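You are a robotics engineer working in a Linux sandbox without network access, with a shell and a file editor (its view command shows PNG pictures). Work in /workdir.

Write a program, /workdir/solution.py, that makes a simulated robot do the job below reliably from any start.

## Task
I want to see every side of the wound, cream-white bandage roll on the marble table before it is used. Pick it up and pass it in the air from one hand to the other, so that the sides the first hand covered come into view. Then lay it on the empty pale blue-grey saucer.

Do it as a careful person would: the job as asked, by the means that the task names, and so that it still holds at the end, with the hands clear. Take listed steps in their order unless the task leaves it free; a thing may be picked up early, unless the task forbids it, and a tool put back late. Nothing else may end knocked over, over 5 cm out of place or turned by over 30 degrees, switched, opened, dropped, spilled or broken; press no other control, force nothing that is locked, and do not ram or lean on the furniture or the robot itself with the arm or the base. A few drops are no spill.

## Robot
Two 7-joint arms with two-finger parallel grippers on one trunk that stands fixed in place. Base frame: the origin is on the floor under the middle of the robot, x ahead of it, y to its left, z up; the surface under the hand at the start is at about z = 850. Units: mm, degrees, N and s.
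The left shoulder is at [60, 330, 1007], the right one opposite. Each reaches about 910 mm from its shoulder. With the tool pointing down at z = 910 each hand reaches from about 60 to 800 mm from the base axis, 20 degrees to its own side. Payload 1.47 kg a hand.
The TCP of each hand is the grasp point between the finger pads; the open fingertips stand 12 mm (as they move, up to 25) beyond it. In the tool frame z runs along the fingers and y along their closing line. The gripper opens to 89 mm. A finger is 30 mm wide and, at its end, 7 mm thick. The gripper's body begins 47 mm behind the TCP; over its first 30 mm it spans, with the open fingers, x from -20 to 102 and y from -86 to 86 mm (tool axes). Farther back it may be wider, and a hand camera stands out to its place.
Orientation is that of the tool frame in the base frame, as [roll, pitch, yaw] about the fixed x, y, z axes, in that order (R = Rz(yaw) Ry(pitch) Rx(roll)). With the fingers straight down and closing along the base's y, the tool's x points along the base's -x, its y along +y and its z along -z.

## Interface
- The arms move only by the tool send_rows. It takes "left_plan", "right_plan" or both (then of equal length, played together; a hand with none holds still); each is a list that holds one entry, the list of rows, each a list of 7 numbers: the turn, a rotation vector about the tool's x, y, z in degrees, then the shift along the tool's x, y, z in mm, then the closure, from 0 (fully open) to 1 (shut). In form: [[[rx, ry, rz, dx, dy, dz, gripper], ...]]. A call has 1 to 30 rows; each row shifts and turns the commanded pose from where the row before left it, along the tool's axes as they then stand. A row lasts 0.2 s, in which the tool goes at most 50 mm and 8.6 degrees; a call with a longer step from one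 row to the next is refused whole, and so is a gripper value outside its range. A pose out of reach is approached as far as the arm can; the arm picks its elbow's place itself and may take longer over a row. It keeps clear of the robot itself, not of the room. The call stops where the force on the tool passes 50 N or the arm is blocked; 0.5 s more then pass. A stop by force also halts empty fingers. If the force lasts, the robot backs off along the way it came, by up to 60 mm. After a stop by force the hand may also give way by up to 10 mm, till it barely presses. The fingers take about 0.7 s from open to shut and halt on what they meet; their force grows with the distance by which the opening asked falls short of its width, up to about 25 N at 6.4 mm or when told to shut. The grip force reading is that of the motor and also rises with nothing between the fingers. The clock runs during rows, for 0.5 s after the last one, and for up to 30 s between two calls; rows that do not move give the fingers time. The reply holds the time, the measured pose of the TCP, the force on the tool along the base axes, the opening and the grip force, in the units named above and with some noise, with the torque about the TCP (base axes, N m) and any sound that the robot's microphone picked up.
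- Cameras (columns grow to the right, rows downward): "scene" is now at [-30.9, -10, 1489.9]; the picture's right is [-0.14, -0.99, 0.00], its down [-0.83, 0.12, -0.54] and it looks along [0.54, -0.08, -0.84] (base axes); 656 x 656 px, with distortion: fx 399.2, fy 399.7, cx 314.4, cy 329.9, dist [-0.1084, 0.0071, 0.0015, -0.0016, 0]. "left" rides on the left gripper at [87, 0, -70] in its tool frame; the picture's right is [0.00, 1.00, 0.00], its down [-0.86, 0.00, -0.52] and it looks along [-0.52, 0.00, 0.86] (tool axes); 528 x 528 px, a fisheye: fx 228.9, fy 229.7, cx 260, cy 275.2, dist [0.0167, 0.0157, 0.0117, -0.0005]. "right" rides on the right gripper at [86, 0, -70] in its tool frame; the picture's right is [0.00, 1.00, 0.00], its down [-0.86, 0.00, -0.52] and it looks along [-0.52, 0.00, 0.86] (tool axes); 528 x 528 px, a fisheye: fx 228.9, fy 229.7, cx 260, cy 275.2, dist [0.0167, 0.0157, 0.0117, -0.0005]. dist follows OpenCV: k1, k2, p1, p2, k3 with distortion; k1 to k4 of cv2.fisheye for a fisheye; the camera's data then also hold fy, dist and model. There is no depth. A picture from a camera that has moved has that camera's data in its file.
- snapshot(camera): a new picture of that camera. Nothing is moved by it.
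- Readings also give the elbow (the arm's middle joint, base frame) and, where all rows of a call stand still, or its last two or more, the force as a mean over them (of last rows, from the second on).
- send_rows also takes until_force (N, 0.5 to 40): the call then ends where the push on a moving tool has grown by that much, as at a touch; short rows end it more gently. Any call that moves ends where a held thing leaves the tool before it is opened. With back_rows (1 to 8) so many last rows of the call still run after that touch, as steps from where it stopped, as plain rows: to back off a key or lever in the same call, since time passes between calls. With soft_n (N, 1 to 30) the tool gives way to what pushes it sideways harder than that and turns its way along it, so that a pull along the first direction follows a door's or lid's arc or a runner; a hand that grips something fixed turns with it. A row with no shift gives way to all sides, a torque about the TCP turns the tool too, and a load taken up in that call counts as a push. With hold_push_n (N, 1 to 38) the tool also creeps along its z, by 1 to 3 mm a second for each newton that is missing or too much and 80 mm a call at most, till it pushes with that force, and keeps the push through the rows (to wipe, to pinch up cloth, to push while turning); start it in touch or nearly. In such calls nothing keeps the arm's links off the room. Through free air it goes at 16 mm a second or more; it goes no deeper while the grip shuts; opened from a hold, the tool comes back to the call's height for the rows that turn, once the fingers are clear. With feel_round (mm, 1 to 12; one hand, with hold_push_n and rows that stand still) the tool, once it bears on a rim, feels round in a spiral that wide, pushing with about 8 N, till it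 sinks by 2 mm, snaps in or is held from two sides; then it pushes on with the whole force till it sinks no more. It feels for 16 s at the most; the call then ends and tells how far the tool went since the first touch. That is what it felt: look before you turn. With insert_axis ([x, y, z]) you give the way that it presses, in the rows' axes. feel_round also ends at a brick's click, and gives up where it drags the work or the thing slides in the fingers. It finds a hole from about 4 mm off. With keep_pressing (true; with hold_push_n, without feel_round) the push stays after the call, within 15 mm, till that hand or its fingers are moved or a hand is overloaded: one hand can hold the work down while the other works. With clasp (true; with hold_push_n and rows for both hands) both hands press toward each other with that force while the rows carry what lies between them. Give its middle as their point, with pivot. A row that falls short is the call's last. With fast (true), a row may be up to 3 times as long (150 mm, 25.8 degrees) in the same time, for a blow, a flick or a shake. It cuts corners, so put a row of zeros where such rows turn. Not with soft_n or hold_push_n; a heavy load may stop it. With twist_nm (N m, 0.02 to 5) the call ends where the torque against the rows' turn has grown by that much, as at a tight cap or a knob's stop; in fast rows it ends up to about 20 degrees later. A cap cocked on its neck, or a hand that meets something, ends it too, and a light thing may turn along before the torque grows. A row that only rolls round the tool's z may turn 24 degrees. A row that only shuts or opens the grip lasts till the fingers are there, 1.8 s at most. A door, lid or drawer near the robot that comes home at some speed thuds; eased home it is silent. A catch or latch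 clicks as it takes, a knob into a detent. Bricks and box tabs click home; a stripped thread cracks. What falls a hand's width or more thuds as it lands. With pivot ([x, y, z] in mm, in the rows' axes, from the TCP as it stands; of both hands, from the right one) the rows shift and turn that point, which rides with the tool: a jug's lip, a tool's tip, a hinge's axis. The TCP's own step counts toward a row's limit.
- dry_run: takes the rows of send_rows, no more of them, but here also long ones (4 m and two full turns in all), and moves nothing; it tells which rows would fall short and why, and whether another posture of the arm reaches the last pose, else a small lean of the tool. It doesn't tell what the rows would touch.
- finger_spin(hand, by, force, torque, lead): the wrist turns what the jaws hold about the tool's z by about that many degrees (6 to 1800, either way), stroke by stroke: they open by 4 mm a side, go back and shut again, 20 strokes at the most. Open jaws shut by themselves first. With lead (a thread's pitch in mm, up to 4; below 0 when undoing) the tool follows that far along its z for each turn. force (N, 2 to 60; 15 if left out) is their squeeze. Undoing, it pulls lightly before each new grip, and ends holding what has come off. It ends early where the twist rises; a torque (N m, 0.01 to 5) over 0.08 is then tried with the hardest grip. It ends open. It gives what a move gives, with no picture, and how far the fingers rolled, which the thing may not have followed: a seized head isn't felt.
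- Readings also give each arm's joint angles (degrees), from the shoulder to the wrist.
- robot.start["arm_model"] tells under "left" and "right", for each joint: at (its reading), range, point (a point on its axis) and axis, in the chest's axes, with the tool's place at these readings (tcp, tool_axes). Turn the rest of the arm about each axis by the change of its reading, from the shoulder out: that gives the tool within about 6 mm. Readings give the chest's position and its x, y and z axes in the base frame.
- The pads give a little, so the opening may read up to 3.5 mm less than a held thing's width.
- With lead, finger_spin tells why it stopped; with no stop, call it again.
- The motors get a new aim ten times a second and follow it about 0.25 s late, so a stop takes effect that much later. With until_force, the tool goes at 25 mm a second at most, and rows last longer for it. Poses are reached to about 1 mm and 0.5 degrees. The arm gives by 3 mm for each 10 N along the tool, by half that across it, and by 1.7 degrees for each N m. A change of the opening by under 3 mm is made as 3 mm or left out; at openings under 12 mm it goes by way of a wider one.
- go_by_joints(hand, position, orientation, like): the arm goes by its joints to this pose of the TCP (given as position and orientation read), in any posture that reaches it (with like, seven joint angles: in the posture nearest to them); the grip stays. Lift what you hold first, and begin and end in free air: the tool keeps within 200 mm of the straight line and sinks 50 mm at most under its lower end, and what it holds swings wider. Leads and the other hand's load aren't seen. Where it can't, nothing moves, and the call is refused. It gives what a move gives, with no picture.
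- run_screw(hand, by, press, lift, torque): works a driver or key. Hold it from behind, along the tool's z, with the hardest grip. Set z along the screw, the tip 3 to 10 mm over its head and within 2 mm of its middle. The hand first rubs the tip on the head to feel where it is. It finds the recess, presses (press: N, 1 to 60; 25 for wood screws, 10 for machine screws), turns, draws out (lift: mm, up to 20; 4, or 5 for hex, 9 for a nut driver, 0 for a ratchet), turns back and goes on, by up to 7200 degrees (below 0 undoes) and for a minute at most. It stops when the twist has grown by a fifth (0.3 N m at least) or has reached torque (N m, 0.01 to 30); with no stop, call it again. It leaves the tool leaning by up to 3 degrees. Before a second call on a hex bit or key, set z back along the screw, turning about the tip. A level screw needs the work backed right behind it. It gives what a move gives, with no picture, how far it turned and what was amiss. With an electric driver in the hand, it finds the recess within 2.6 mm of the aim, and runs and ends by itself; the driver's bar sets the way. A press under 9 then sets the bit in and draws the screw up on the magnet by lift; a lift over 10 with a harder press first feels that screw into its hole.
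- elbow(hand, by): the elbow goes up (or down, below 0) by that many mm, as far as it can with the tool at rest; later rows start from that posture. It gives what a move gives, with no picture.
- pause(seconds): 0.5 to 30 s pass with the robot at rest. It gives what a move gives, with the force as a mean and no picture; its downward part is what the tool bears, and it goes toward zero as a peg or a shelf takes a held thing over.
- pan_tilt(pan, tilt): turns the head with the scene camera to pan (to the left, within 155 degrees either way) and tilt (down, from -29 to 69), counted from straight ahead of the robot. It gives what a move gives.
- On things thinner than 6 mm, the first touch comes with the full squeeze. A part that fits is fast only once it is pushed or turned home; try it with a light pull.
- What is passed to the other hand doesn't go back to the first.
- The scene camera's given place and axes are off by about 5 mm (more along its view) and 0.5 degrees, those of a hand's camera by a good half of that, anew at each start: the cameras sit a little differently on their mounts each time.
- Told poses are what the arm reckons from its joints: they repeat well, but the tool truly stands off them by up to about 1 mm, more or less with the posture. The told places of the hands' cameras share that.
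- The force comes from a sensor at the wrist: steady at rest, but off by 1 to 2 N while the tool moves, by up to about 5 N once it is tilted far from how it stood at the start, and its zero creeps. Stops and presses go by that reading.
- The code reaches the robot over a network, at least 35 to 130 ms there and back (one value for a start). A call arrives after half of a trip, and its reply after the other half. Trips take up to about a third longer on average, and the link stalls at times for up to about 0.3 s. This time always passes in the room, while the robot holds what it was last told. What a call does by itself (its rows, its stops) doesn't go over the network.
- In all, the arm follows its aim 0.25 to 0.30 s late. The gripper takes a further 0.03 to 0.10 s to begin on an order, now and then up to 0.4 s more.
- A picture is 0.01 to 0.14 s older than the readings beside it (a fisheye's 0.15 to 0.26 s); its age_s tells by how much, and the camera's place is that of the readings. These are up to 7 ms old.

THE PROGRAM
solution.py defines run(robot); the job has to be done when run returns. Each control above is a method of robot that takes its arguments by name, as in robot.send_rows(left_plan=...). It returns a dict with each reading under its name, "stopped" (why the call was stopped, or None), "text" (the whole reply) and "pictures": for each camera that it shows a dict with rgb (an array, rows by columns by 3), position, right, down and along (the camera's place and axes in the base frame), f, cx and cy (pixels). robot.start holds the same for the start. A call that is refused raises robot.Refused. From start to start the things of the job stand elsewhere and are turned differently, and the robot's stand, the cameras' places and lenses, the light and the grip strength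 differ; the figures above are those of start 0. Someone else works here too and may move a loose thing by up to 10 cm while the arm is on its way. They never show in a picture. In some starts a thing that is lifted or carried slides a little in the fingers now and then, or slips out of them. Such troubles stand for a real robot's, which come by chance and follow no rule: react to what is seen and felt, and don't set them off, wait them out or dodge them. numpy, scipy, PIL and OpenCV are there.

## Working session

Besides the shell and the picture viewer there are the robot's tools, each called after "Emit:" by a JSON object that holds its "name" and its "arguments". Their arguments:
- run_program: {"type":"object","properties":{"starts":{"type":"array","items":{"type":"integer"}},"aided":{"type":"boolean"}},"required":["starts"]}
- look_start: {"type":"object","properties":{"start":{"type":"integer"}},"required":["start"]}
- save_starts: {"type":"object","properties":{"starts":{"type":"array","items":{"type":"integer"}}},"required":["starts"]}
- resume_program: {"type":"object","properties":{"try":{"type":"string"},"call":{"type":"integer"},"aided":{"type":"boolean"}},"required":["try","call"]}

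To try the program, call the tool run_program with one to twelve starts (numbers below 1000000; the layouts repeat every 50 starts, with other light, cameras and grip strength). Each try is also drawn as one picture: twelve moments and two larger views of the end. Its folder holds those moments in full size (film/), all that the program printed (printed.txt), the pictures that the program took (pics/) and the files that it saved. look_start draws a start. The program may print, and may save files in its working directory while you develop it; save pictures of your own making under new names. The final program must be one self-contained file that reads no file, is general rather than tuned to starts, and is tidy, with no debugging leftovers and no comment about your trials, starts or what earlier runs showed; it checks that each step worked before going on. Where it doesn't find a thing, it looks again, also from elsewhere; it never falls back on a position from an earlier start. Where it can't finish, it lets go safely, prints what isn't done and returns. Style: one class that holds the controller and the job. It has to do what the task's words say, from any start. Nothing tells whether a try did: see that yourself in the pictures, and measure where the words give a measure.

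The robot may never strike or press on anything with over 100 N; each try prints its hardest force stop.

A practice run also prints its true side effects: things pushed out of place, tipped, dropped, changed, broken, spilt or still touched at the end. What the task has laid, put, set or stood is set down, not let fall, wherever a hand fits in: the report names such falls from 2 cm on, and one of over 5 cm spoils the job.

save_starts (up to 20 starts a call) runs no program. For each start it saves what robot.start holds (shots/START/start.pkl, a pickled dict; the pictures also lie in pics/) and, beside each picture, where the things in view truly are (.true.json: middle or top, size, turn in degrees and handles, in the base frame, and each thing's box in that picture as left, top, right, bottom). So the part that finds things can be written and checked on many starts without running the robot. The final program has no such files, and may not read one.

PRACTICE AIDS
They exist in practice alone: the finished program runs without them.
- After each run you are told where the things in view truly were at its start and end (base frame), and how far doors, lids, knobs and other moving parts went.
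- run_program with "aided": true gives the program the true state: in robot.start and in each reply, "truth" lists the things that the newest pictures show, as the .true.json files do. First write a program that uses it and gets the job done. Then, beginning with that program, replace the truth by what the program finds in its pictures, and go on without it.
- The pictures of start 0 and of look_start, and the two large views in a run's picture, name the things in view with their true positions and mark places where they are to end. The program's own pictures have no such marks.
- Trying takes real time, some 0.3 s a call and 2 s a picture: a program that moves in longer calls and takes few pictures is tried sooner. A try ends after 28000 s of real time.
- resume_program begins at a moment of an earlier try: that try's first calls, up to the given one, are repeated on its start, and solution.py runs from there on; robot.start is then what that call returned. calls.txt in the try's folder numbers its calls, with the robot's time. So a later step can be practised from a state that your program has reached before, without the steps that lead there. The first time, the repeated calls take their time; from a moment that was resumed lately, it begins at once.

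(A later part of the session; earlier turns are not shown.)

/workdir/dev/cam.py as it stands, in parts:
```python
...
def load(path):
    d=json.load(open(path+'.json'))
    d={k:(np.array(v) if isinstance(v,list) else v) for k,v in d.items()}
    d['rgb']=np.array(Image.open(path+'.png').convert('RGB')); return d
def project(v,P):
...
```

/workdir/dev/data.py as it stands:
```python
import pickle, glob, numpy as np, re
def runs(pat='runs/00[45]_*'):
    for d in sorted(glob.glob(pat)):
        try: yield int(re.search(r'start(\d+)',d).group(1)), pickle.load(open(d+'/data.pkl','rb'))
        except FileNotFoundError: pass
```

View /workdir/dev/a.png

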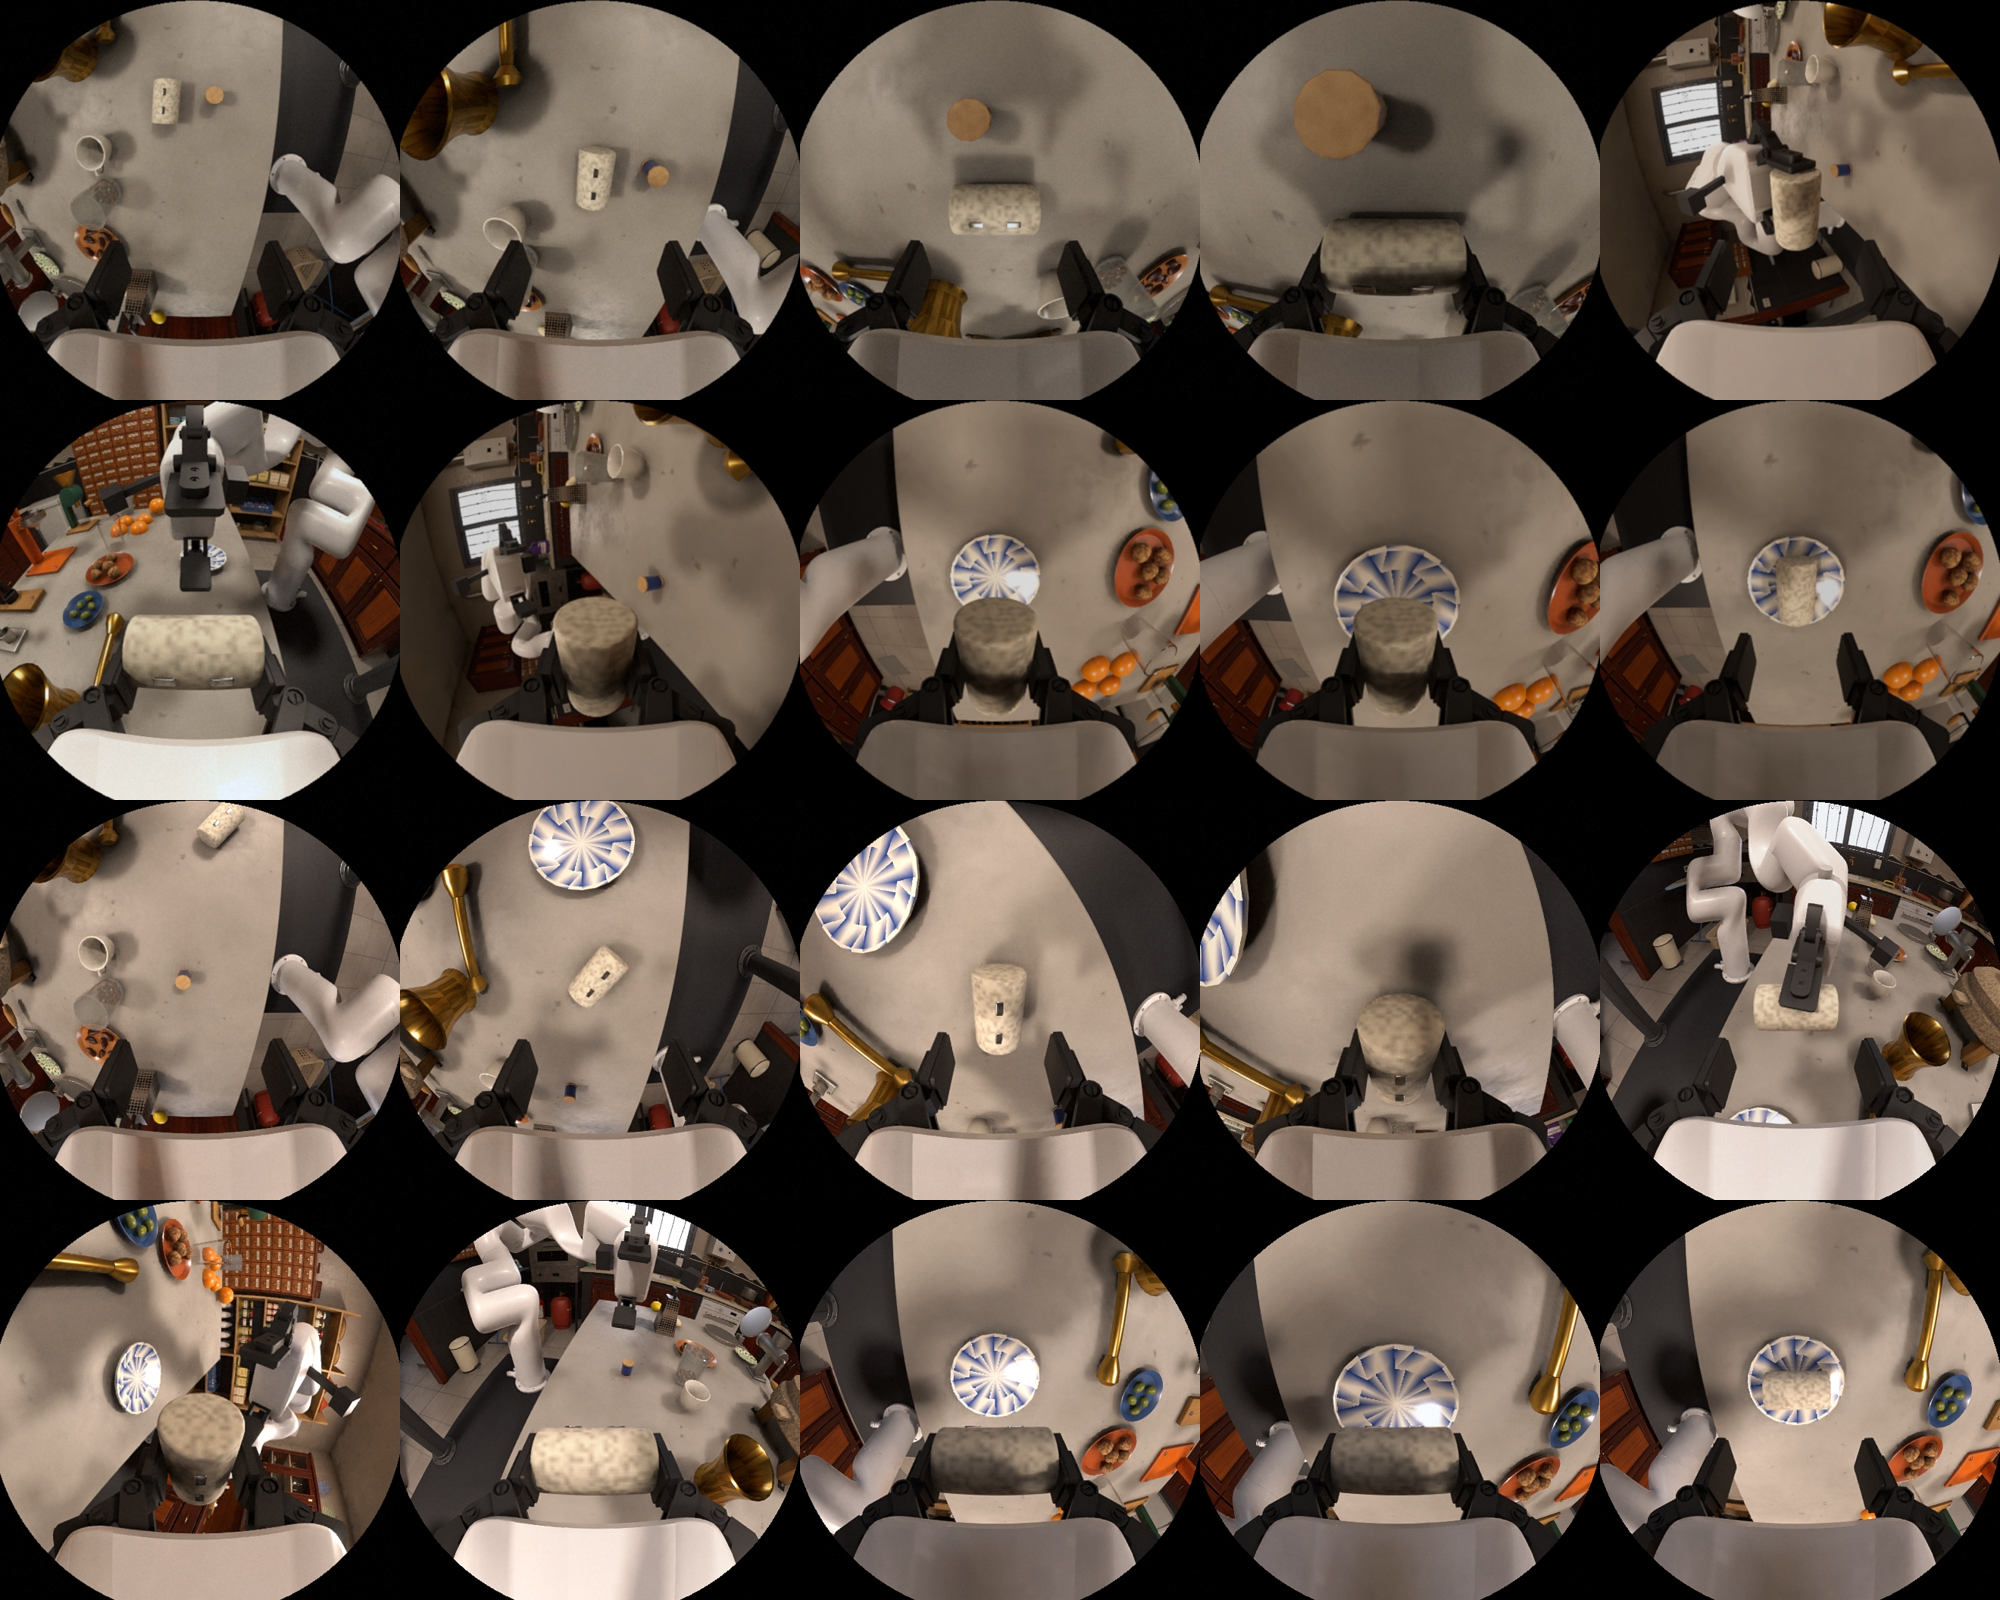

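```bash
cd /workdir; cat > dev/feat.py <<'E'
import sys; sys.path.insert(0,'dev')
from data import *; from cam import *
R=dict(runs())
def f(rgb):
    l=np.log(cv2.GaussianBlur(rgb.astype(np.float32),(0,0),.8)+6)
    return np.dstack([l.mean(2),l[...,1]-l[...,2],l[...,0]-l[...,1]])
np.set_printoptions(precision=2,suppress=True,linewidth=200)
for s,D in R.items():
    o=[]
    for v in D:
        if (v['tag'],v['cam']) in(('home','scene'),('above','left'),('pre','left')):
            c=np.array(v['known']['bandage roll']['centre']); F=f(v['rgb'])
            rng=np.random.default_rng(0)
            uv=project(v,c+rng.uniform(-13,13,(300,3))).round().astype(int); a=F[uv[:,1],uv[:,0]]
            an=rng.uniform(0,6.28,300); uv=project(v,c+np.c_[np.cos(an)*80,np.sin(an)*80,an*0-23]).round().astype(int).clip(0,527); b=F[uv[:,1],uv[:,0]]
            o.append(f"{np.median(a,0)-np.median(b,0)} t{np.median(b,0)[1:]}")
    print(s,*o)
rows=[]
for s,tag,cam in((2,'home','scene'),(53,'above','left'),(13,'pre','left'),(60,'over','right')):
    v=[v for v in R[s] if v['tag']==tag and v['cam']==cam][0]; F=f(v['rgb']); F=F-np.median(F[200:330,150:400].reshape(-1,3),0)
    g=lambda x,k:np.dstack([np.clip(128+k*x,0,255).astype(np.uint8)]*3)
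    L=F[...,0]; d=np.abs(L-cv2.GaussianBlur(L,(0,0),2.5))
    rows.append(np.vstack([cv2.resize(x,(400,400),interpolation=cv2.INTER_AREA) for x in(v['rgb'],g(F[...,1]-.5*F[...,2],700),g(d-.04,3200))]))
Image.fromarray(np.hstack(rows)).save('dev/a.png')
E
python3 dev/feat.py
```

```text
1 [0.09 0.05 0.01] t[0.09 0.07] [0.22 0.04 0.01] t[0.12 0.11] [-0.03  0.06  0.01] t[0.12 0.12]
11 [ 0.17  0.05 -0.01] t[0.17 0.16] [ 0.25  0.05 -0.01] t[0.17 0.14] [0.09 0.05 0.01] t[0.17 0.14]
13 [0.13 0.04 0.  ] t[0.15 0.12] [0.23 0.04 0.01] t[0.13 0.11] [0.06 0.05 0.01] t[0.13 0.11]
2 [0.07 0.06 0.02] t[0.17 0.17] [0.22 0.04 0.  ] t[0.13 0.09] [0.16 0.05 0.01] t[0.12 0.09]
4 [ 0.34 -0.01 -0.04] t[0.17 0.11] [0.22 0.08 0.03] t[0.14 0.09] [0.12 0.12 0.05] t[0.14 0.09]
7 [0.2  0.05 0.02] t[0.16 0.11] [0.28 0.04 0.01] t[0.17 0.13] [ 0.32  0.03 -0.  ] t[0.17 0.13]
50 [ 0.23  0.04 -0.  ] t[0.16 0.12] [ 0.28  0.05 -0.  ] t[0.15 0.11] [ 0.31  0.04 -0.01] t[0.15 0.11]
53 [0.14 0.05 0.  ] t[0.12 0.12] [ 0.26  0.05 -0.01] t[0.12 0.13] [0.07 0.05 0.01] t[0.12 0.13]
55 [0.14 0.06 0.02] t[0.15 0.13] [0.15 0.05 0.02] t[0.13 0.11] [0.02 0.08 0.02] t[0.12 0.12]
56 [0.21 0.04 0.01] t[0.1  0.11] [0.25 0.04 0.01] t[0.13 0.13] [0.28 0.04 0.01] t[0.13 0.13]
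58 [0.07 0.1  0.04] t[0.15 0.12] [0.1  0.07 0.03] t[0.09 0.1 ] [-0.    0.12  0.05] t[0.09 0.1 ]
59 [0.11 0.05 0.01] t[0.12 0.1 ] [0.18 0.04 0.01] t[0.17 0.15] [0.21 0.05 0.01] t[0.17 0.15]
60 [-0.04  0.09  0.04] t[0.14 0.14] [0.17 0.06 0.  ] t[0.13 0.12] [0.15 0.07 0.02] t[0.13 0.12]
62 [0.23 0.06 0.01] t[0.17 0.19] [0.23 0.09 0.03] t[0.11 0.12] [0.25 0.04 0.  ] t[0.12 0.12]
65 [0.18 0.06 0.  ] t[0.11 0.12] [ 0.22  0.06 -0.  ] t[0.12 0.12] [0.24 0.09 0.02] t[0.11 0.11]
66 [ 0.23  0.04 -0.  ] t[0.06 0.06] [0.25 0.07 0.01] t[0.06 0.09] [ 0.24  0.04 -0.01] t[0.08 0.1 ]
67 [ 0.3   0.03 -0.01] t[0.16 0.13] [0.18 0.05 0.02] t[0.18 0.14] [0.15 0.06 0.03] t[0.17 0.13]
69 [-0.    0.07  0.02] t[0.12 0.11] [0.14 0.05 0.01] t[0.12 0.09] [0.18 0.05 0.01] t[0.13 0.09]
```

View /workdir/dev/a.png

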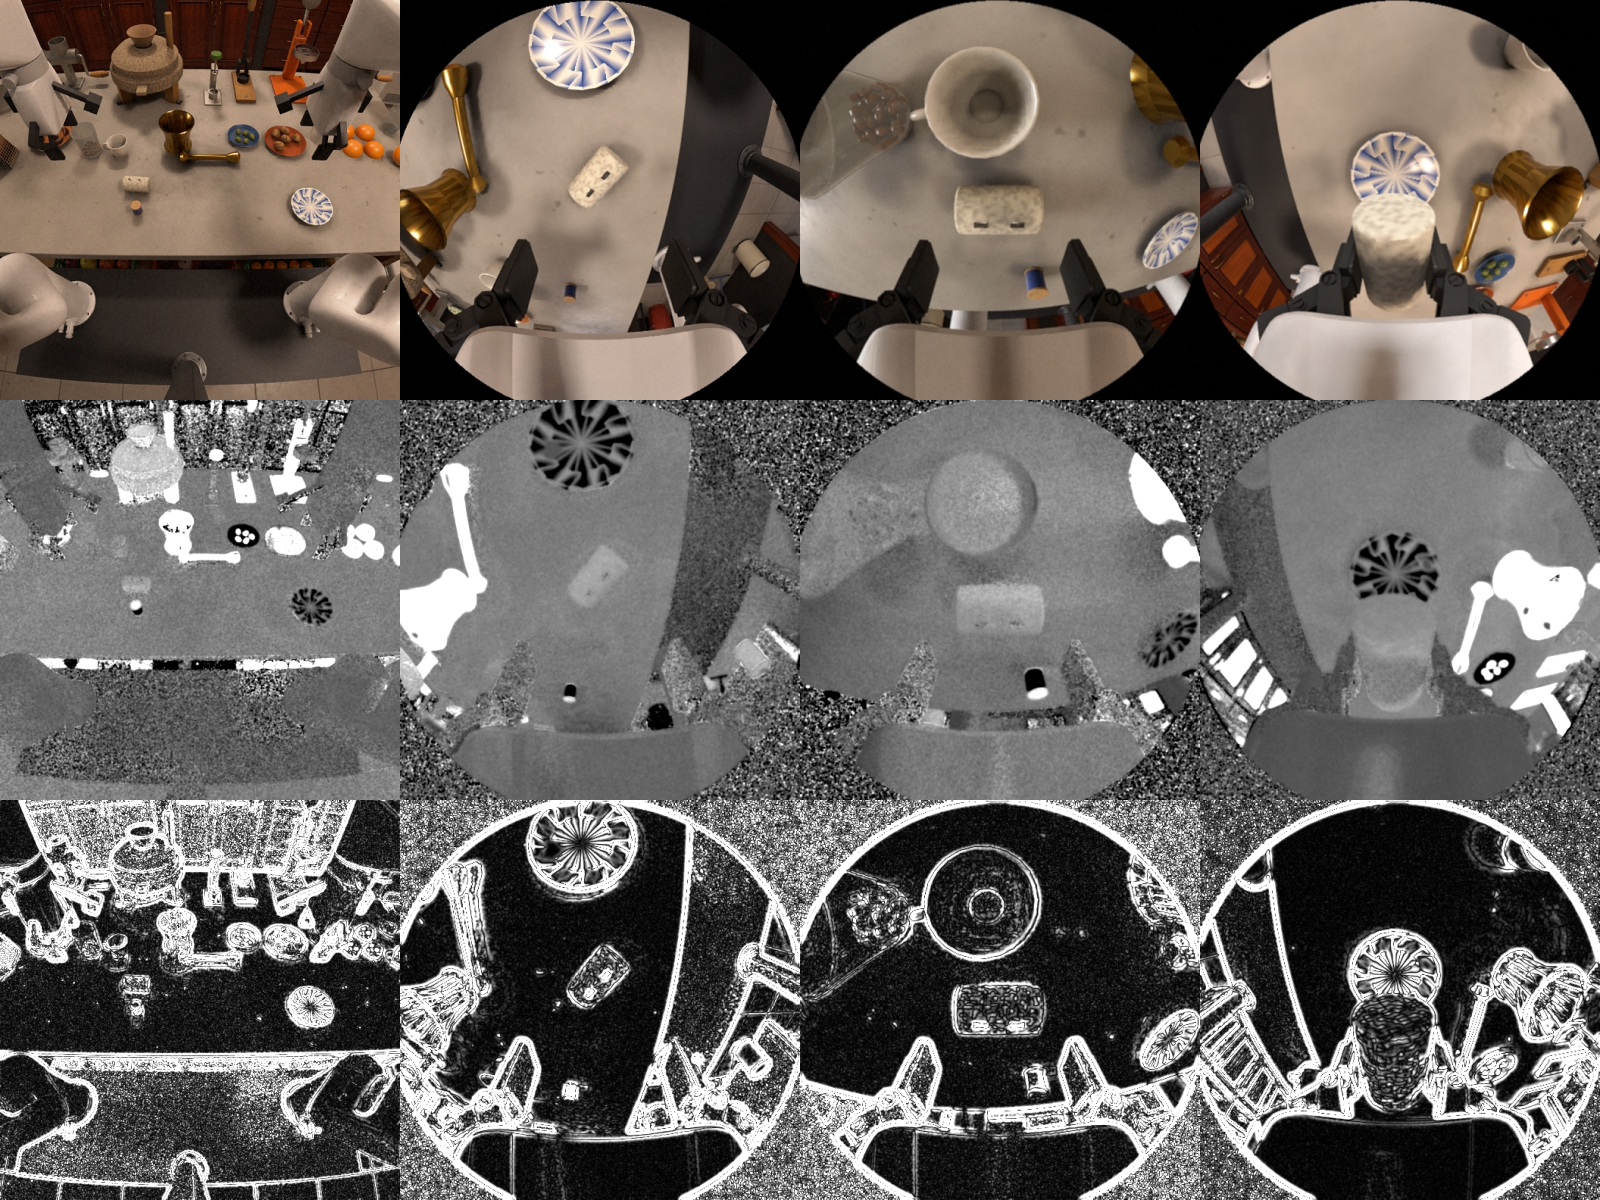

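```bash
cd /workdir; cat > dev/vision.py <<'E'
import cv2
import numpy as np
from scipy.spatial.transform import Rotation

TABLE_Z = 850.0
ROLL_RADIUS, ROLL_LENGTH = 23.0, 75.0
SAUCER_RADIUS, SAUCER_HEIGHT = 62.0, 20.0
UP = np.array([0.0, 0.0, 1.0])

def unit(v):
    return v / np.maximum(np.linalg.norm(v, axis=-1, keepdims=True), 1e-9)

def blur(image, sigma):
    return cv2.GaussianBlur(image, (0, 0), sigma)

def ramp(x, zero, one):
    return np.clip((x - zero) / (one - zero), 0.0, 1.0)

def project(view, points):
    """Pixels of points in the base frame; points out of sight get (-1000, -1000)."""
    axes = np.array([view["right"], view["down"], view["along"]])
    x, y, z = np.moveaxis((points - view["position"]) @ axes.T, -1, 0)
    k = view["dist"]
    r = np.hypot(x, y) + 1e-9
    angle = np.arctan2(r, z)
    if view["model"] == "fisheye":
        scale = angle * np.polyval([k[3], k[2], k[1], k[0], 1.0], angle ** 2) / r
        u, v = x * scale, y * scale
    else:
        x, y = x / np.maximum(z, 1.0), y / np.maximum(z, 1.0)
        r2 = x * x + y * y
        scale = np.polyval([k[4], k[1], k[0], 1.0], r2)
        u = x * scale + 2 * k[2] * x * y + k[3] * (r2 + 2 * x * x)
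        v = y * scale + k[2] * (r2 + 2 * y * y) + 2 * k[3] * x * y
    pixels = np.stack([view["f"] * u + view["cx"], view["fy"] * v + view["cy"]], -1)
    return np.where(angle[..., None] < (1.3 if view["model"] == "fisheye" else 1.0), pixels, -1000.0)

def sample(image, pixels):
    return cv2.remap(image, pixels.astype(np.float32), None, cv2.INTER_LINEAR)

def plane(xs, ys, z):
    x, y = np.meshgrid(xs, ys, indexing="ij")
    return np.stack([x, y, np.full(x.shape, z)], -1)

def analyse(picture, white=None):
    view = dict(picture)
    log = np.log(blur(picture["rgb"].astype(np.float32), 0.6) + 8.0)
    tint = np.dstack([log[..., 1] - log[..., 2], log[..., 0] - log[..., 1]])
    light = log.mean(2)
    h, w = light.shape
    seen = np.zeros((h, w), np.uint8)
    if view["model"] == "fisheye":
        cv2.circle(seen, (round(view["cx"]), round(view["cy"])), int(0.49 * w), 1, -1)
    else:
        seen[:] = 1
    view["seen"] = seen.astype(np.float32)
    pixels = project(view, plane(np.arange(240, 460, 8.0), np.arange(-500, 500, 8.0), TABLE_Z))
    on = sample(view["seen"], pixels) > 0.99
    level = np.median(sample(light, pixels)[on]) if on.sum() > 50 else np.median(light[seen > 0])
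    if white is None:
        white = np.median(sample(tint, pixels)[on], axis=0)
    yellow, red = np.moveaxis(tint - white, -1, 0)
    view.update(white=white, light=light - level, yellow=blur(yellow, 1.0), red=blur(red, 1.0))
    view["cream"] = blur(yellow - 1.2 * red, 1.5)
    view["plain"] = ramp(np.abs(view["yellow"] - 0.06), 0.2, 0.12) * ramp(np.abs(view["red"] - 0.02), 0.13, 0.08) * ramp(view["light"], -1.3, -0.9)
    view["gauze"] = (ramp(view["cream"], 0.005, 0.035) * view["plain"] * view["seen"]).astype(np.float32)
    view["grain"] = np.abs(blur(light, 0.7) - blur(light, 2.5))
    return view

def roll_outline(eye, centres, axes):
    """Points round the silhouette of the roll for many poses at once, as seen from eye."""
    centres, axes = centres[:, None], axes[:, None]
    along = ((eye - centres) * axes).sum(-1, keepdims=True)
    across = eye - centres - along * axes
    distance = np.maximum(np.linalg.norm(across, axis=-1, keepdims=True), ROLL_RADIUS + 0.1)
    near = unit(across)
    side = np.cross(axes, near)
    limb = np.arccos(ROLL_RADIUS / distance)
    t = np.linspace(-1, 1, 33)[1::2][None, :, None]
    parts = []
    for sign in (1, -1):
        face_shows = sign * along > ROLL_LENGTH / 2
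        arc = np.where(face_shows, np.pi - sign * t * (np.pi - limb), sign * t * limb)
        for angle, offset in ((arc, sign), (sign * limb, -sign * t)):
            parts.append(centres + axes * offset * ROLL_LENGTH / 2 + ROLL_RADIUS * (np.cos(angle) * near + np.sin(angle) * side))
    return np.stack(parts, 1)

def outline_normals(pixels):
    tangent = np.gradient(pixels, axis=2)
    normal = unit(np.stack([tangent[..., 1], -tangent[..., 0]], -1))
    outward = (normal * (pixels - pixels.mean((1, 2), keepdims=True))).sum((1, 2, 3), keepdims=True)
    return normal * np.sign(outward)

def roll_terms(view, centres, axes, reach=1.5):
    pixels = project(view, roll_outline(view["position"], centres, axes))
    normal = outline_normals(pixels).reshape(len(centres), -1, 2)
    pixels = pixels.reshape(len(centres), -1, 2)
    seen = sample(view["seen"], pixels)
    def step(name, d):
        return (sample(view[name], pixels - d * normal) - sample(view[name], pixels + d * normal)) * seen
    jump = step("light", reach).reshape(len(centres), -1, 4).mean(2)
    edge = (np.abs(jump) / (np.abs(jump) + 0.1)).mean(1)
    colour = (step("gauze", 2 * reach) + step("gauze", 4 * reach)).mean(1) / 2
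    return edge, colour

def roll_score(view, centres, axes, reach=1.5):
    edge, colour = roll_terms(view, centres, axes, reach)
    return edge + 0.6 * colour

def climb(score, start, spread, rounds=7, count=300):
    """Maximises score by drawing ever tighter clouds of trial values round the best ones."""
    rng = np.random.default_rng(0)
    best = np.array(start, float)[None]
    spread = np.array(spread, float)
    for k in range(rounds):
        trials = np.vstack([best, best[rng.integers(len(best), size=count)] + rng.uniform(-1, 1, (count, len(spread))) * spread * 0.55 ** k])
        values = score(trials, 1.2 + 2.5 * 0.5 ** k)
        order = np.argsort(-values)
        best = trials[order[:6]]
    return best[0], values[order[0]]

def lying(trials, z):
    yaw = np.radians(trials[:, 2])
    return np.c_[trials[:, :2], np.full(len(trials), z)], np.c_[np.cos(yaw), np.sin(yaw), 0 * yaw]

def fit_lying(view, xy, yaw=0.0, spread=(12, 12, 90), z=TABLE_Z + ROLL_RADIUS):
    return climb(lambda t, reach: roll_score(view, *lying(t, z), reach), [xy[0], xy[1], yaw], spread)

XS, YS = np.arange(100, 760, 2.0), np.arange(-800, 800, 2.0)
def peaks(score, count, radius):
    score = score.copy(); found = []
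    for _ in range(count):
        i, j = np.unravel_index(np.argmax(score), score.shape)
        found.append((i, j, score[i, j]))
        cv2.circle(score, (int(j), int(i)), radius, -9.0, -1)
    return found

def roll_candidates(view, count=6):
    pixels = project(view, plane(XS, YS, TABLE_Z + ROLL_RADIUS))
    gauze = sample(view["gauze"] * ramp(blur(view["grain"], 2.0), 0.004, 0.012).astype(np.float32), pixels)
    score = blur(gauze, 6.0) - blur(gauze, 20.0)
    return [(np.array([XS[i], YS[j]]), s) for i, j, s in peaks(score, count, 22)]
E
cat > dev/t1.py <<'E'
import sys; sys.path.insert(0,'dev')
from data import *; from vision import *
import time
np.set_printoptions(precision=1,suppress=True,linewidth=200)
for s,D in runs():
    white={}; o=[]
    for v in D:
        if v['tag'] not in('home','above','pre'): continue
        v=analyse(v,white.get(v['cam'])); white[v['cam']]=v['white']
        if v['cam']=='right': continue
        t=v['known']['bandage roll']; c=np.array(t['centre'])
        res=[]
        for xy,cs in roll_candidates(v,5):
            p,sc=fit_lying(v,xy); res.append((sc,p,cs))
        good=[(i,r) for i,r in enumerate(res) if np.linalg.norm(r[1][:2]-c[:2])<25]
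        bad=max([r[0] for r in res if np.linalg.norm(r[1][:2]-c[:2])>=25])
        if good:
            i,(sc,p,cs)=max(good,key=lambda g:g[1][0]); e=np.r_[p[:2]-c[:2],0]
            if v['cam']!='scene': e=v['pose'][1].T@e
            o.append(f"#{i} {sc:.2f}/{bad:.2f} {e[0]:4.1f},{e[1]:4.1f},{(p[2]-t['yaw']+90)%180-90:4.1f}")
        else: o.append(f'   ---- {bad:.2f}            ')
    print(f'{s:2d}',' | '.join(o))
E
time python3 dev/t1.py
```

```text
 1 #0 1.13/0.84  3.8, 6.2, 0.4 | #0 1.11/0.74 -0.9,-5.1, 1.6 | #0 1.02/0.83  1.3,-5.7, 0.0 | #0 0.83/0.87  3.8,-4.1,-0.1
11 #0 1.16/0.81  0.4, 3.0, 1.0 | #0 1.10/0.59  4.9, 1.9,-0.3 | #0 1.06/0.79  0.0, 0.3, 1.0 | #0 1.07/1.01  1.1, 0.3, 0.5
13 #0 1.22/0.73  7.5,10.8, 0.5 | #0 1.19/0.54 -1.6, 1.3, 0.0 | #1 1.07/0.75  0.4, 1.6,-0.1 | #1 1.06/0.91 -0.4, 0.5, 0.5
 2 #0 1.09/0.68  0.4, 8.0, 2.4 | #0 1.17/0.72  4.9,-4.0, 0.9 | #1 1.11/0.83  3.1,-3.8, 0.6 | #0 0.97/0.80 -0.2,-3.1, 0.8
 4 #1 1.14/0.79  9.4,-8.2,-0.5 | #0 1.07/0.74 -1.2, 0.2, 1.2 | #0 1.09/0.88 -1.1,-0.4, 1.0 | #0 0.97/0.79 -0.9,-0.6, 0.2
 7 #1 1.21/0.66 -0.4, 4.3,-0.8 | #0 1.13/0.51  1.9,-1.7,-1.2 | #0 1.20/0.74  3.9,-0.5,-0.3 | #0 0.97/0.66  6.8,-0.5,-0.7
50 #1 1.09/0.79 -6.3, 0.2, 1.6 | #0 1.24/0.59 -3.4, 0.6, 0.9 | #0 1.07/0.91 -1.4, 0.3,-0.3 | #0 0.94/0.85 -2.2,-1.6,-0.2
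53 #0 1.11/0.71  3.8, 6.3, 0.7 | #0 0.70/0.56  4.9, 2.2, 0.1 | #0 1.11/0.61  3.3, 2.4,-0.6 | #1 1.09/0.60  1.7, 2.5,-0.8
55 #0 1.10/0.70 -2.0,-0.2,-0.4 | #0 1.06/0.79 -4.3,-2.8,-0.3 | #1 1.02/0.72 -3.5,-2.1, 0.0 | #0 0.89/0.69 -4.2,-0.1,-0.2
56 #0 1.14/0.92  3.3, 1.1,-0.5 | #0 1.13/0.69 -0.1,-4.8,-0.2 | #0 1.04/0.85  1.1,-4.3,-0.2 | #0 0.86/0.59  1.3,-5.8,-0.7
58 #0 1.21/0.78  5.9,-4.7, 0.1 | #0 0.47/0.72 -9.0, 1.0, 2.0 | #0 1.08/0.87 -3.0,-0.6,-0.6 | #0 1.06/0.60 -4.1, 0.4, 0.0
59 #0 1.18/0.84  0.6,-0.4,-2.7 | #0 0.53/0.76 -10.5, 2.6,-2.1 | #0 0.96/0.62  6.6,-2.0,-1.2 | #0 0.75/0.51  6.9,-4.9,-2.3
60 #0 1.21/0.94  8.8, 5.1,-0.4 | #0 1.01/0.81  0.8,-2.0,-2.0 | #0 1.08/0.51  0.2,-1.9, 0.1 | #0 1.11/0.63  3.1,-0.8,-0.5
62 #0 1.08/0.73 -5.9, 6.6, 1.0 | #0 0.74/0.75 -3.5,-0.7, 0.6 | #0 1.14/0.62 -3.5,-2.1, 0.0 | #0 0.99/0.64 -3.4,-1.5,-1.1
65 #1 1.16/0.94  6.5, 2.7, 0.3 | #0 1.21/0.73  5.4,-1.2,-0.3 | #0 1.12/0.77  5.5, 0.2, 0.7 | #0 0.92/0.59  7.0,-2.9, 0.4
66 #0 1.20/0.87  1.8, 1.4, 1.2 | #0 1.31/0.71 -4.3,-5.1,-0.5 | #0 1.02/0.84 -2.5,-4.5, 1.3 | #0 0.96/0.57  0.2,-3.3, 1.0
67 #0 1.07/0.63 -2.2, 3.1,-2.2 |    ---- 0.54             | #0 1.03/0.69  0.9,-2.2,-1.4 | #0 0.81/0.95  2.7,-0.0, 0.2
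69 #0 1.08/0.89  4.6, 5.0,-1.2 | #0 1.20/0.67 -2.3,-4.9, 0.3 | #1 1.03/0.81  2.2,-6.7,-0.3 | #0 0.93/0.74  0.1,-3.6, 0.6
real	0m15.976s
user	0m15.095s
sys	0m0.867s
```

```bash
cd /workdir; cat > dev/t2.py <<'E'
import sys; sys.path.insert(0,'dev')
from data import *; from vision import *
from PIL import Image
R=dict(runs()); out=[]
for s in (11,69,53):
    v=[v for v in R[s] if v['tag']=='home' and v['cam']=='left'][0]
    p,Rm=v['pose']; w=v['width']
    print(Rm.T@(v['position']-p),Rm.T@v['along'],Rm.T@v['right'],v['f'],v['cx'],v['cy'],w)
    im=cv2.resize((255*(v['rgb'][290:470,40:490]/255.)**.6).astype(np.uint8),None,fx=3,fy=3,interpolation=cv2.INTER_CUBIC)
    for sy in(-1,1):
        for P in ([[15,w/2,-25],[15,w/2,12],[-15,w/2,12],[-15,w/2,-25]],[[15,w/2,12],[15,w/2+7,12],[15,w/2+7,-25]]):
            uv=(project(v,p+(np.array(P)*[1,sy,1])@Rm.T)-[40,290]+.5)*3-.5
            cv2.polylines(im,[uv.round().astype(np.int32)],False,(255,0,0),1)
    out.append(im)
Image.fromarray(np.vstack(out)).save('dev/a.png')
E
python3 dev/t2.py
```

```text
[ 86.44137698   0.92042414 -68.9971823 ] [-0.5168915   0.00090582  0.85610381] [-6.88825651e-04  1.00000407e+00 -1.45709072e-03] 228.9 260.0 275.2 89.0
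[ 85.51999298  -0.79042858 -69.14850702] [-5.18998359e-01  1.87023154e-04  8.54800034e-01] [5.38871648e-04 1.00000740e+00 2.10270188e-04] 228.9 260.0 275.2 88.8
[ 85.77756535   0.82888284 -69.35136794] [-5.16105469e-01  7.91496177e-04  8.56502001e-01] [ 7.57110137e-04  1.00000376e+00 -3.46654729e-04] 228.9 260.0 275.2 88.8
```

View /workdir/dev/a.png

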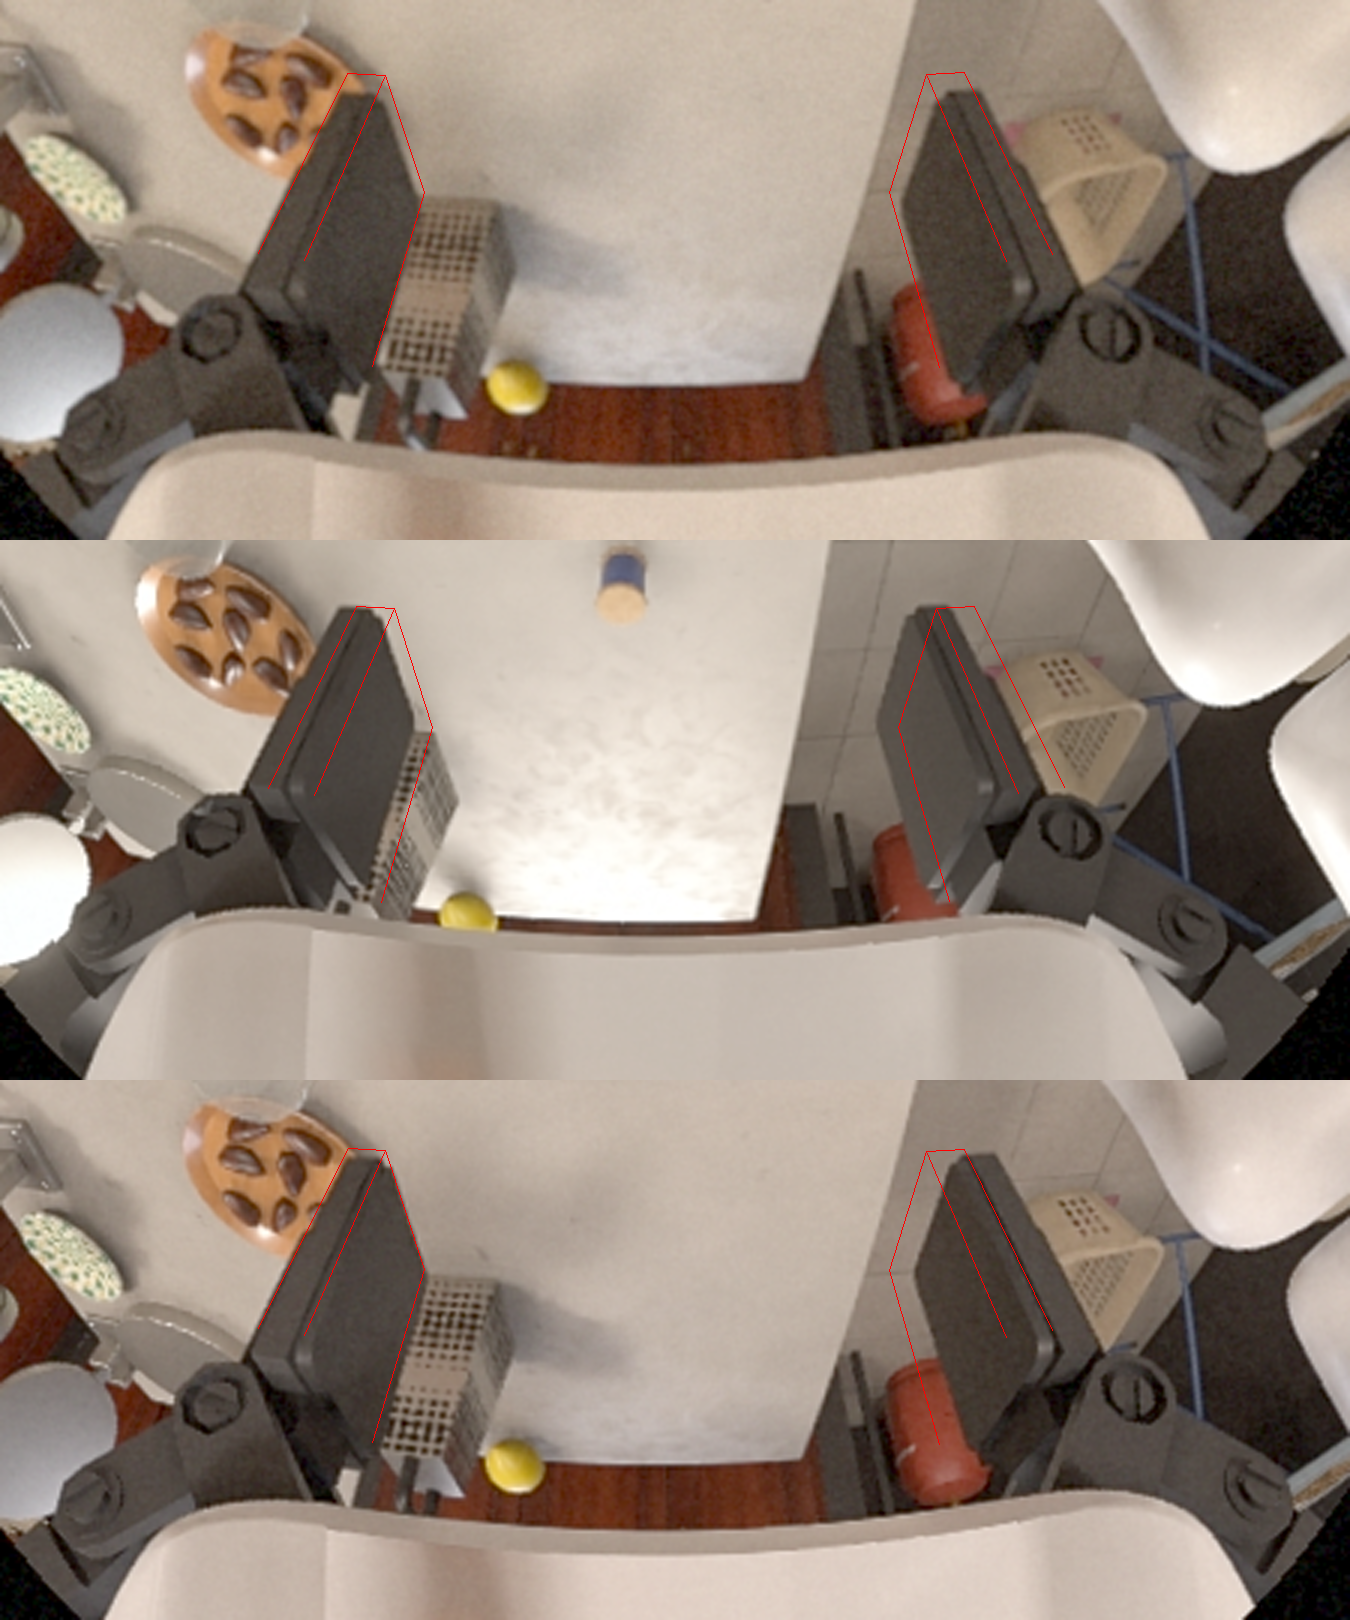

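```bash
cd /workdir; cat > dev/t3.py <<'E'
import sys; sys.path.insert(0,'dev')
from data import *; from vision import *
from scipy.optimize import minimize
np.set_printoptions(precision=2,suppress=True,linewidth=200)
V=[]
for s in range(20):
    d=pickle.load(open(f'shots/{s}/start.pkl','rb'))
    for h in('left','right'):
        v=analyse(d['pictures'][h]); v['pose']=(np.array(d[h+'_position']),Rotation.from_euler('xyz',d[h+'_orientation'],degrees=True).as_matrix()); v['width']=d[h+'_grip_width']; v['s']=s; v['cam']=h; v['tag']='start'; V.append(v)
for s,D in runs():
    for v in D:
        if v['tag']=='home' and v['cam']!='scene': v=analyse(v); v['s']=s; V.append(v)
def outline(w,sh):
    tip,hx,t0,t1,y0=sh
    segs=np.array([[[-hx,y0,-20],[-hx,y0,tip-3]],[[-hx+3,y0,tip],[hx-3,y0,tip]],[[hx,y0+1.5,tip],[hx,t0-1.5,tip]],[[hx,t0,tip-3],[hx,t1,-20]]])+[0,w/2,0]
    t=np.linspace(0,1,8)[None,:,None]
    one=segs[:,:1]*(1-t)+segs[:,1:]*t
    return np.stack([one,one*[1,-1,1]])
def score(v,shifts,reach,sh):
    p,R=v['pose']
    P=outline(v['width'],sh)[None]-shifts[:,None,None,None]
    px=project(v,p+P@R.T).reshape(-1,4,8,2)
    n=outline_normals(px).reshape(len(shifts),-1,2); px=px.reshape(len(shifts),-1,2)
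    j=sample(v['light'],px+reach*n)-sample(v['light'],px-reach*n)
    return (j/(np.abs(j)+.3)).mean(1)
sh=np.array([12,15,6,9.5,0.])
for it in range(4):
    F=[climb(lambda t,r:score(v,t,r,sh),[0,0,0],[9,9,9],rounds=8) for v in V]
    S=np.array([f[0] for f in F]); sc=np.array([f[1] for f in F])
    print(sh,'mean',S.mean(0),'std',S.std(0),'score',sc.mean(),sc.min())
    S0=S-S.mean(0)
    r=minimize(lambda x:-np.mean([score(v,s[None],1.5,x)[0] for v,s in zip(V,S0)]),sh,method='Nelder-Mead',options=dict(maxfev=200,initial_simplex=np.vstack([sh,sh+np.eye(5)])))
    sh=r.x
K={(v['s'],v['cam'],v['tag']):s for v,s in zip(V,S)}
for k in K:
    if k[2]=='home' and (k[0],k[1],'start') in K: print(k,K[k],K[k[0],k[1],'start'])
E_=[]
for s,D in runs():
    white=None; o=[]
    for v in D:
        if v['tag'] not in('home','above','pre') or v['cam']!='left': continue
        v=analyse(v,white); white=v['white']
        if v['tag']=='home': continue
        v['position']=v['position']+v['pose'][1]@K[s,'left','home']
        t=v['known']['bandage roll']; c=np.array(t['centre'])
        p,sc=fit_lying(v,c[:2]); e=v['pose'][1].T@np.r_[p[:2]-c[:2],0]; o+=list(e[:2])
    E_.append(o)
E_=np.array(E_); print(E_.T,E_.mean(0),E_.std(0))
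E
time python3 dev/t3.py
```

```text
[12.  15.   6.   9.5  0. ] mean [-0.54  0.44  0.93] std [2.2  1.93 2.67] score 0.6560625 0.41480285
[11.95 14.65  7.64  9.11  0.43] mean [ 0.03  0.44 -0.05] std [2.18 1.93 2.69] score 0.6962257 0.4557219
[11.94 14.62  7.65  9.12  0.43] mean [ 0.02  0.44 -0.07] std [2.18 1.93 2.68] score 0.69616073 0.45396167
[11.96 14.61  7.68  9.13  0.42] mean [ 0.02  0.44 -0.05] std [2.19 1.93 2.68] score 0.69617414 0.4538619
(1, 'left', 'home') [ 2.4   4.14 -2.4 ] [ 3.27  2.79 -2.44]
(1, 'right', 'home') [ 1.2  -5.67  1.6 ] [ 0.82 -5.66  1.33]
(11, 'left', 'home') [ 0.44 -0.78  3.65] [-0.3   0.95  3.44]
(11, 'right', 'home') [-1.36  3.27  0.56] [-1.34  2.81  0.79]
(13, 'left', 'home') [ 0.27 -2.42  1.89] [-1.69 -1.72  3.41]
(13, 'right', 'home') [-0.7   1.46 -2.33] [-0.54  1.49 -2.38]
(2, 'left', 'home') [-3.49  3.07  5.57] [-1.77  3.02  5.54]
(2, 'right', 'home') [1.69 0.8  0.05] [1.52 0.68 0.42]
(4, 'left', 'home') [ 0.59 -1.41  0.72] [-1.31 -1.39  0.21]
(4, 'right', 'home') [ 0.91 -2.48 -3.38] [ 0.73 -2.44 -2.45]
(7, 'left', 'home') [-2.04 -0.75 -1.35] [-1.72  0.47 -1.18]
(7, 'right', 'home') [-1.07 -1.31 -0.96] [-0.65 -1.17 -0.6 ]
[[ 0.75  2.27  2.31  1.97 -0.15  1.33  1.45  2.1   0.68  1.9   0.94  1.33 -1.09 -0.17  0.75 -0.47  1.15  0.43]
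 [-2.12 -0.62 -0.53 -0.62 -1.81 -1.09  0.8  -0.   -0.38 -1.95 -1.61 -0.12 -1.56 -0.09  0.09 -0.67 -0.37 -2.33]
 [ 2.24  3.67  0.84 -0.28  0.05  3.07  0.65  3.09  0.5   0.83 -0.25  1.71  2.14  1.77  1.83  2.5   1.32  0.16]
 [-0.14 -0.3  -1.49  1.1  -1.76 -1.27 -0.85  0.    0.59 -0.94 -0.63 -1.54 -1.18  0.54 -2.13  0.37  0.79  1.06]] [ 0.97 -0.83  1.44 -0.43] [0.96 0.86 1.17 0.99]
real	0m19.090s
user	0m18.237s
sys	0m0.822s
```

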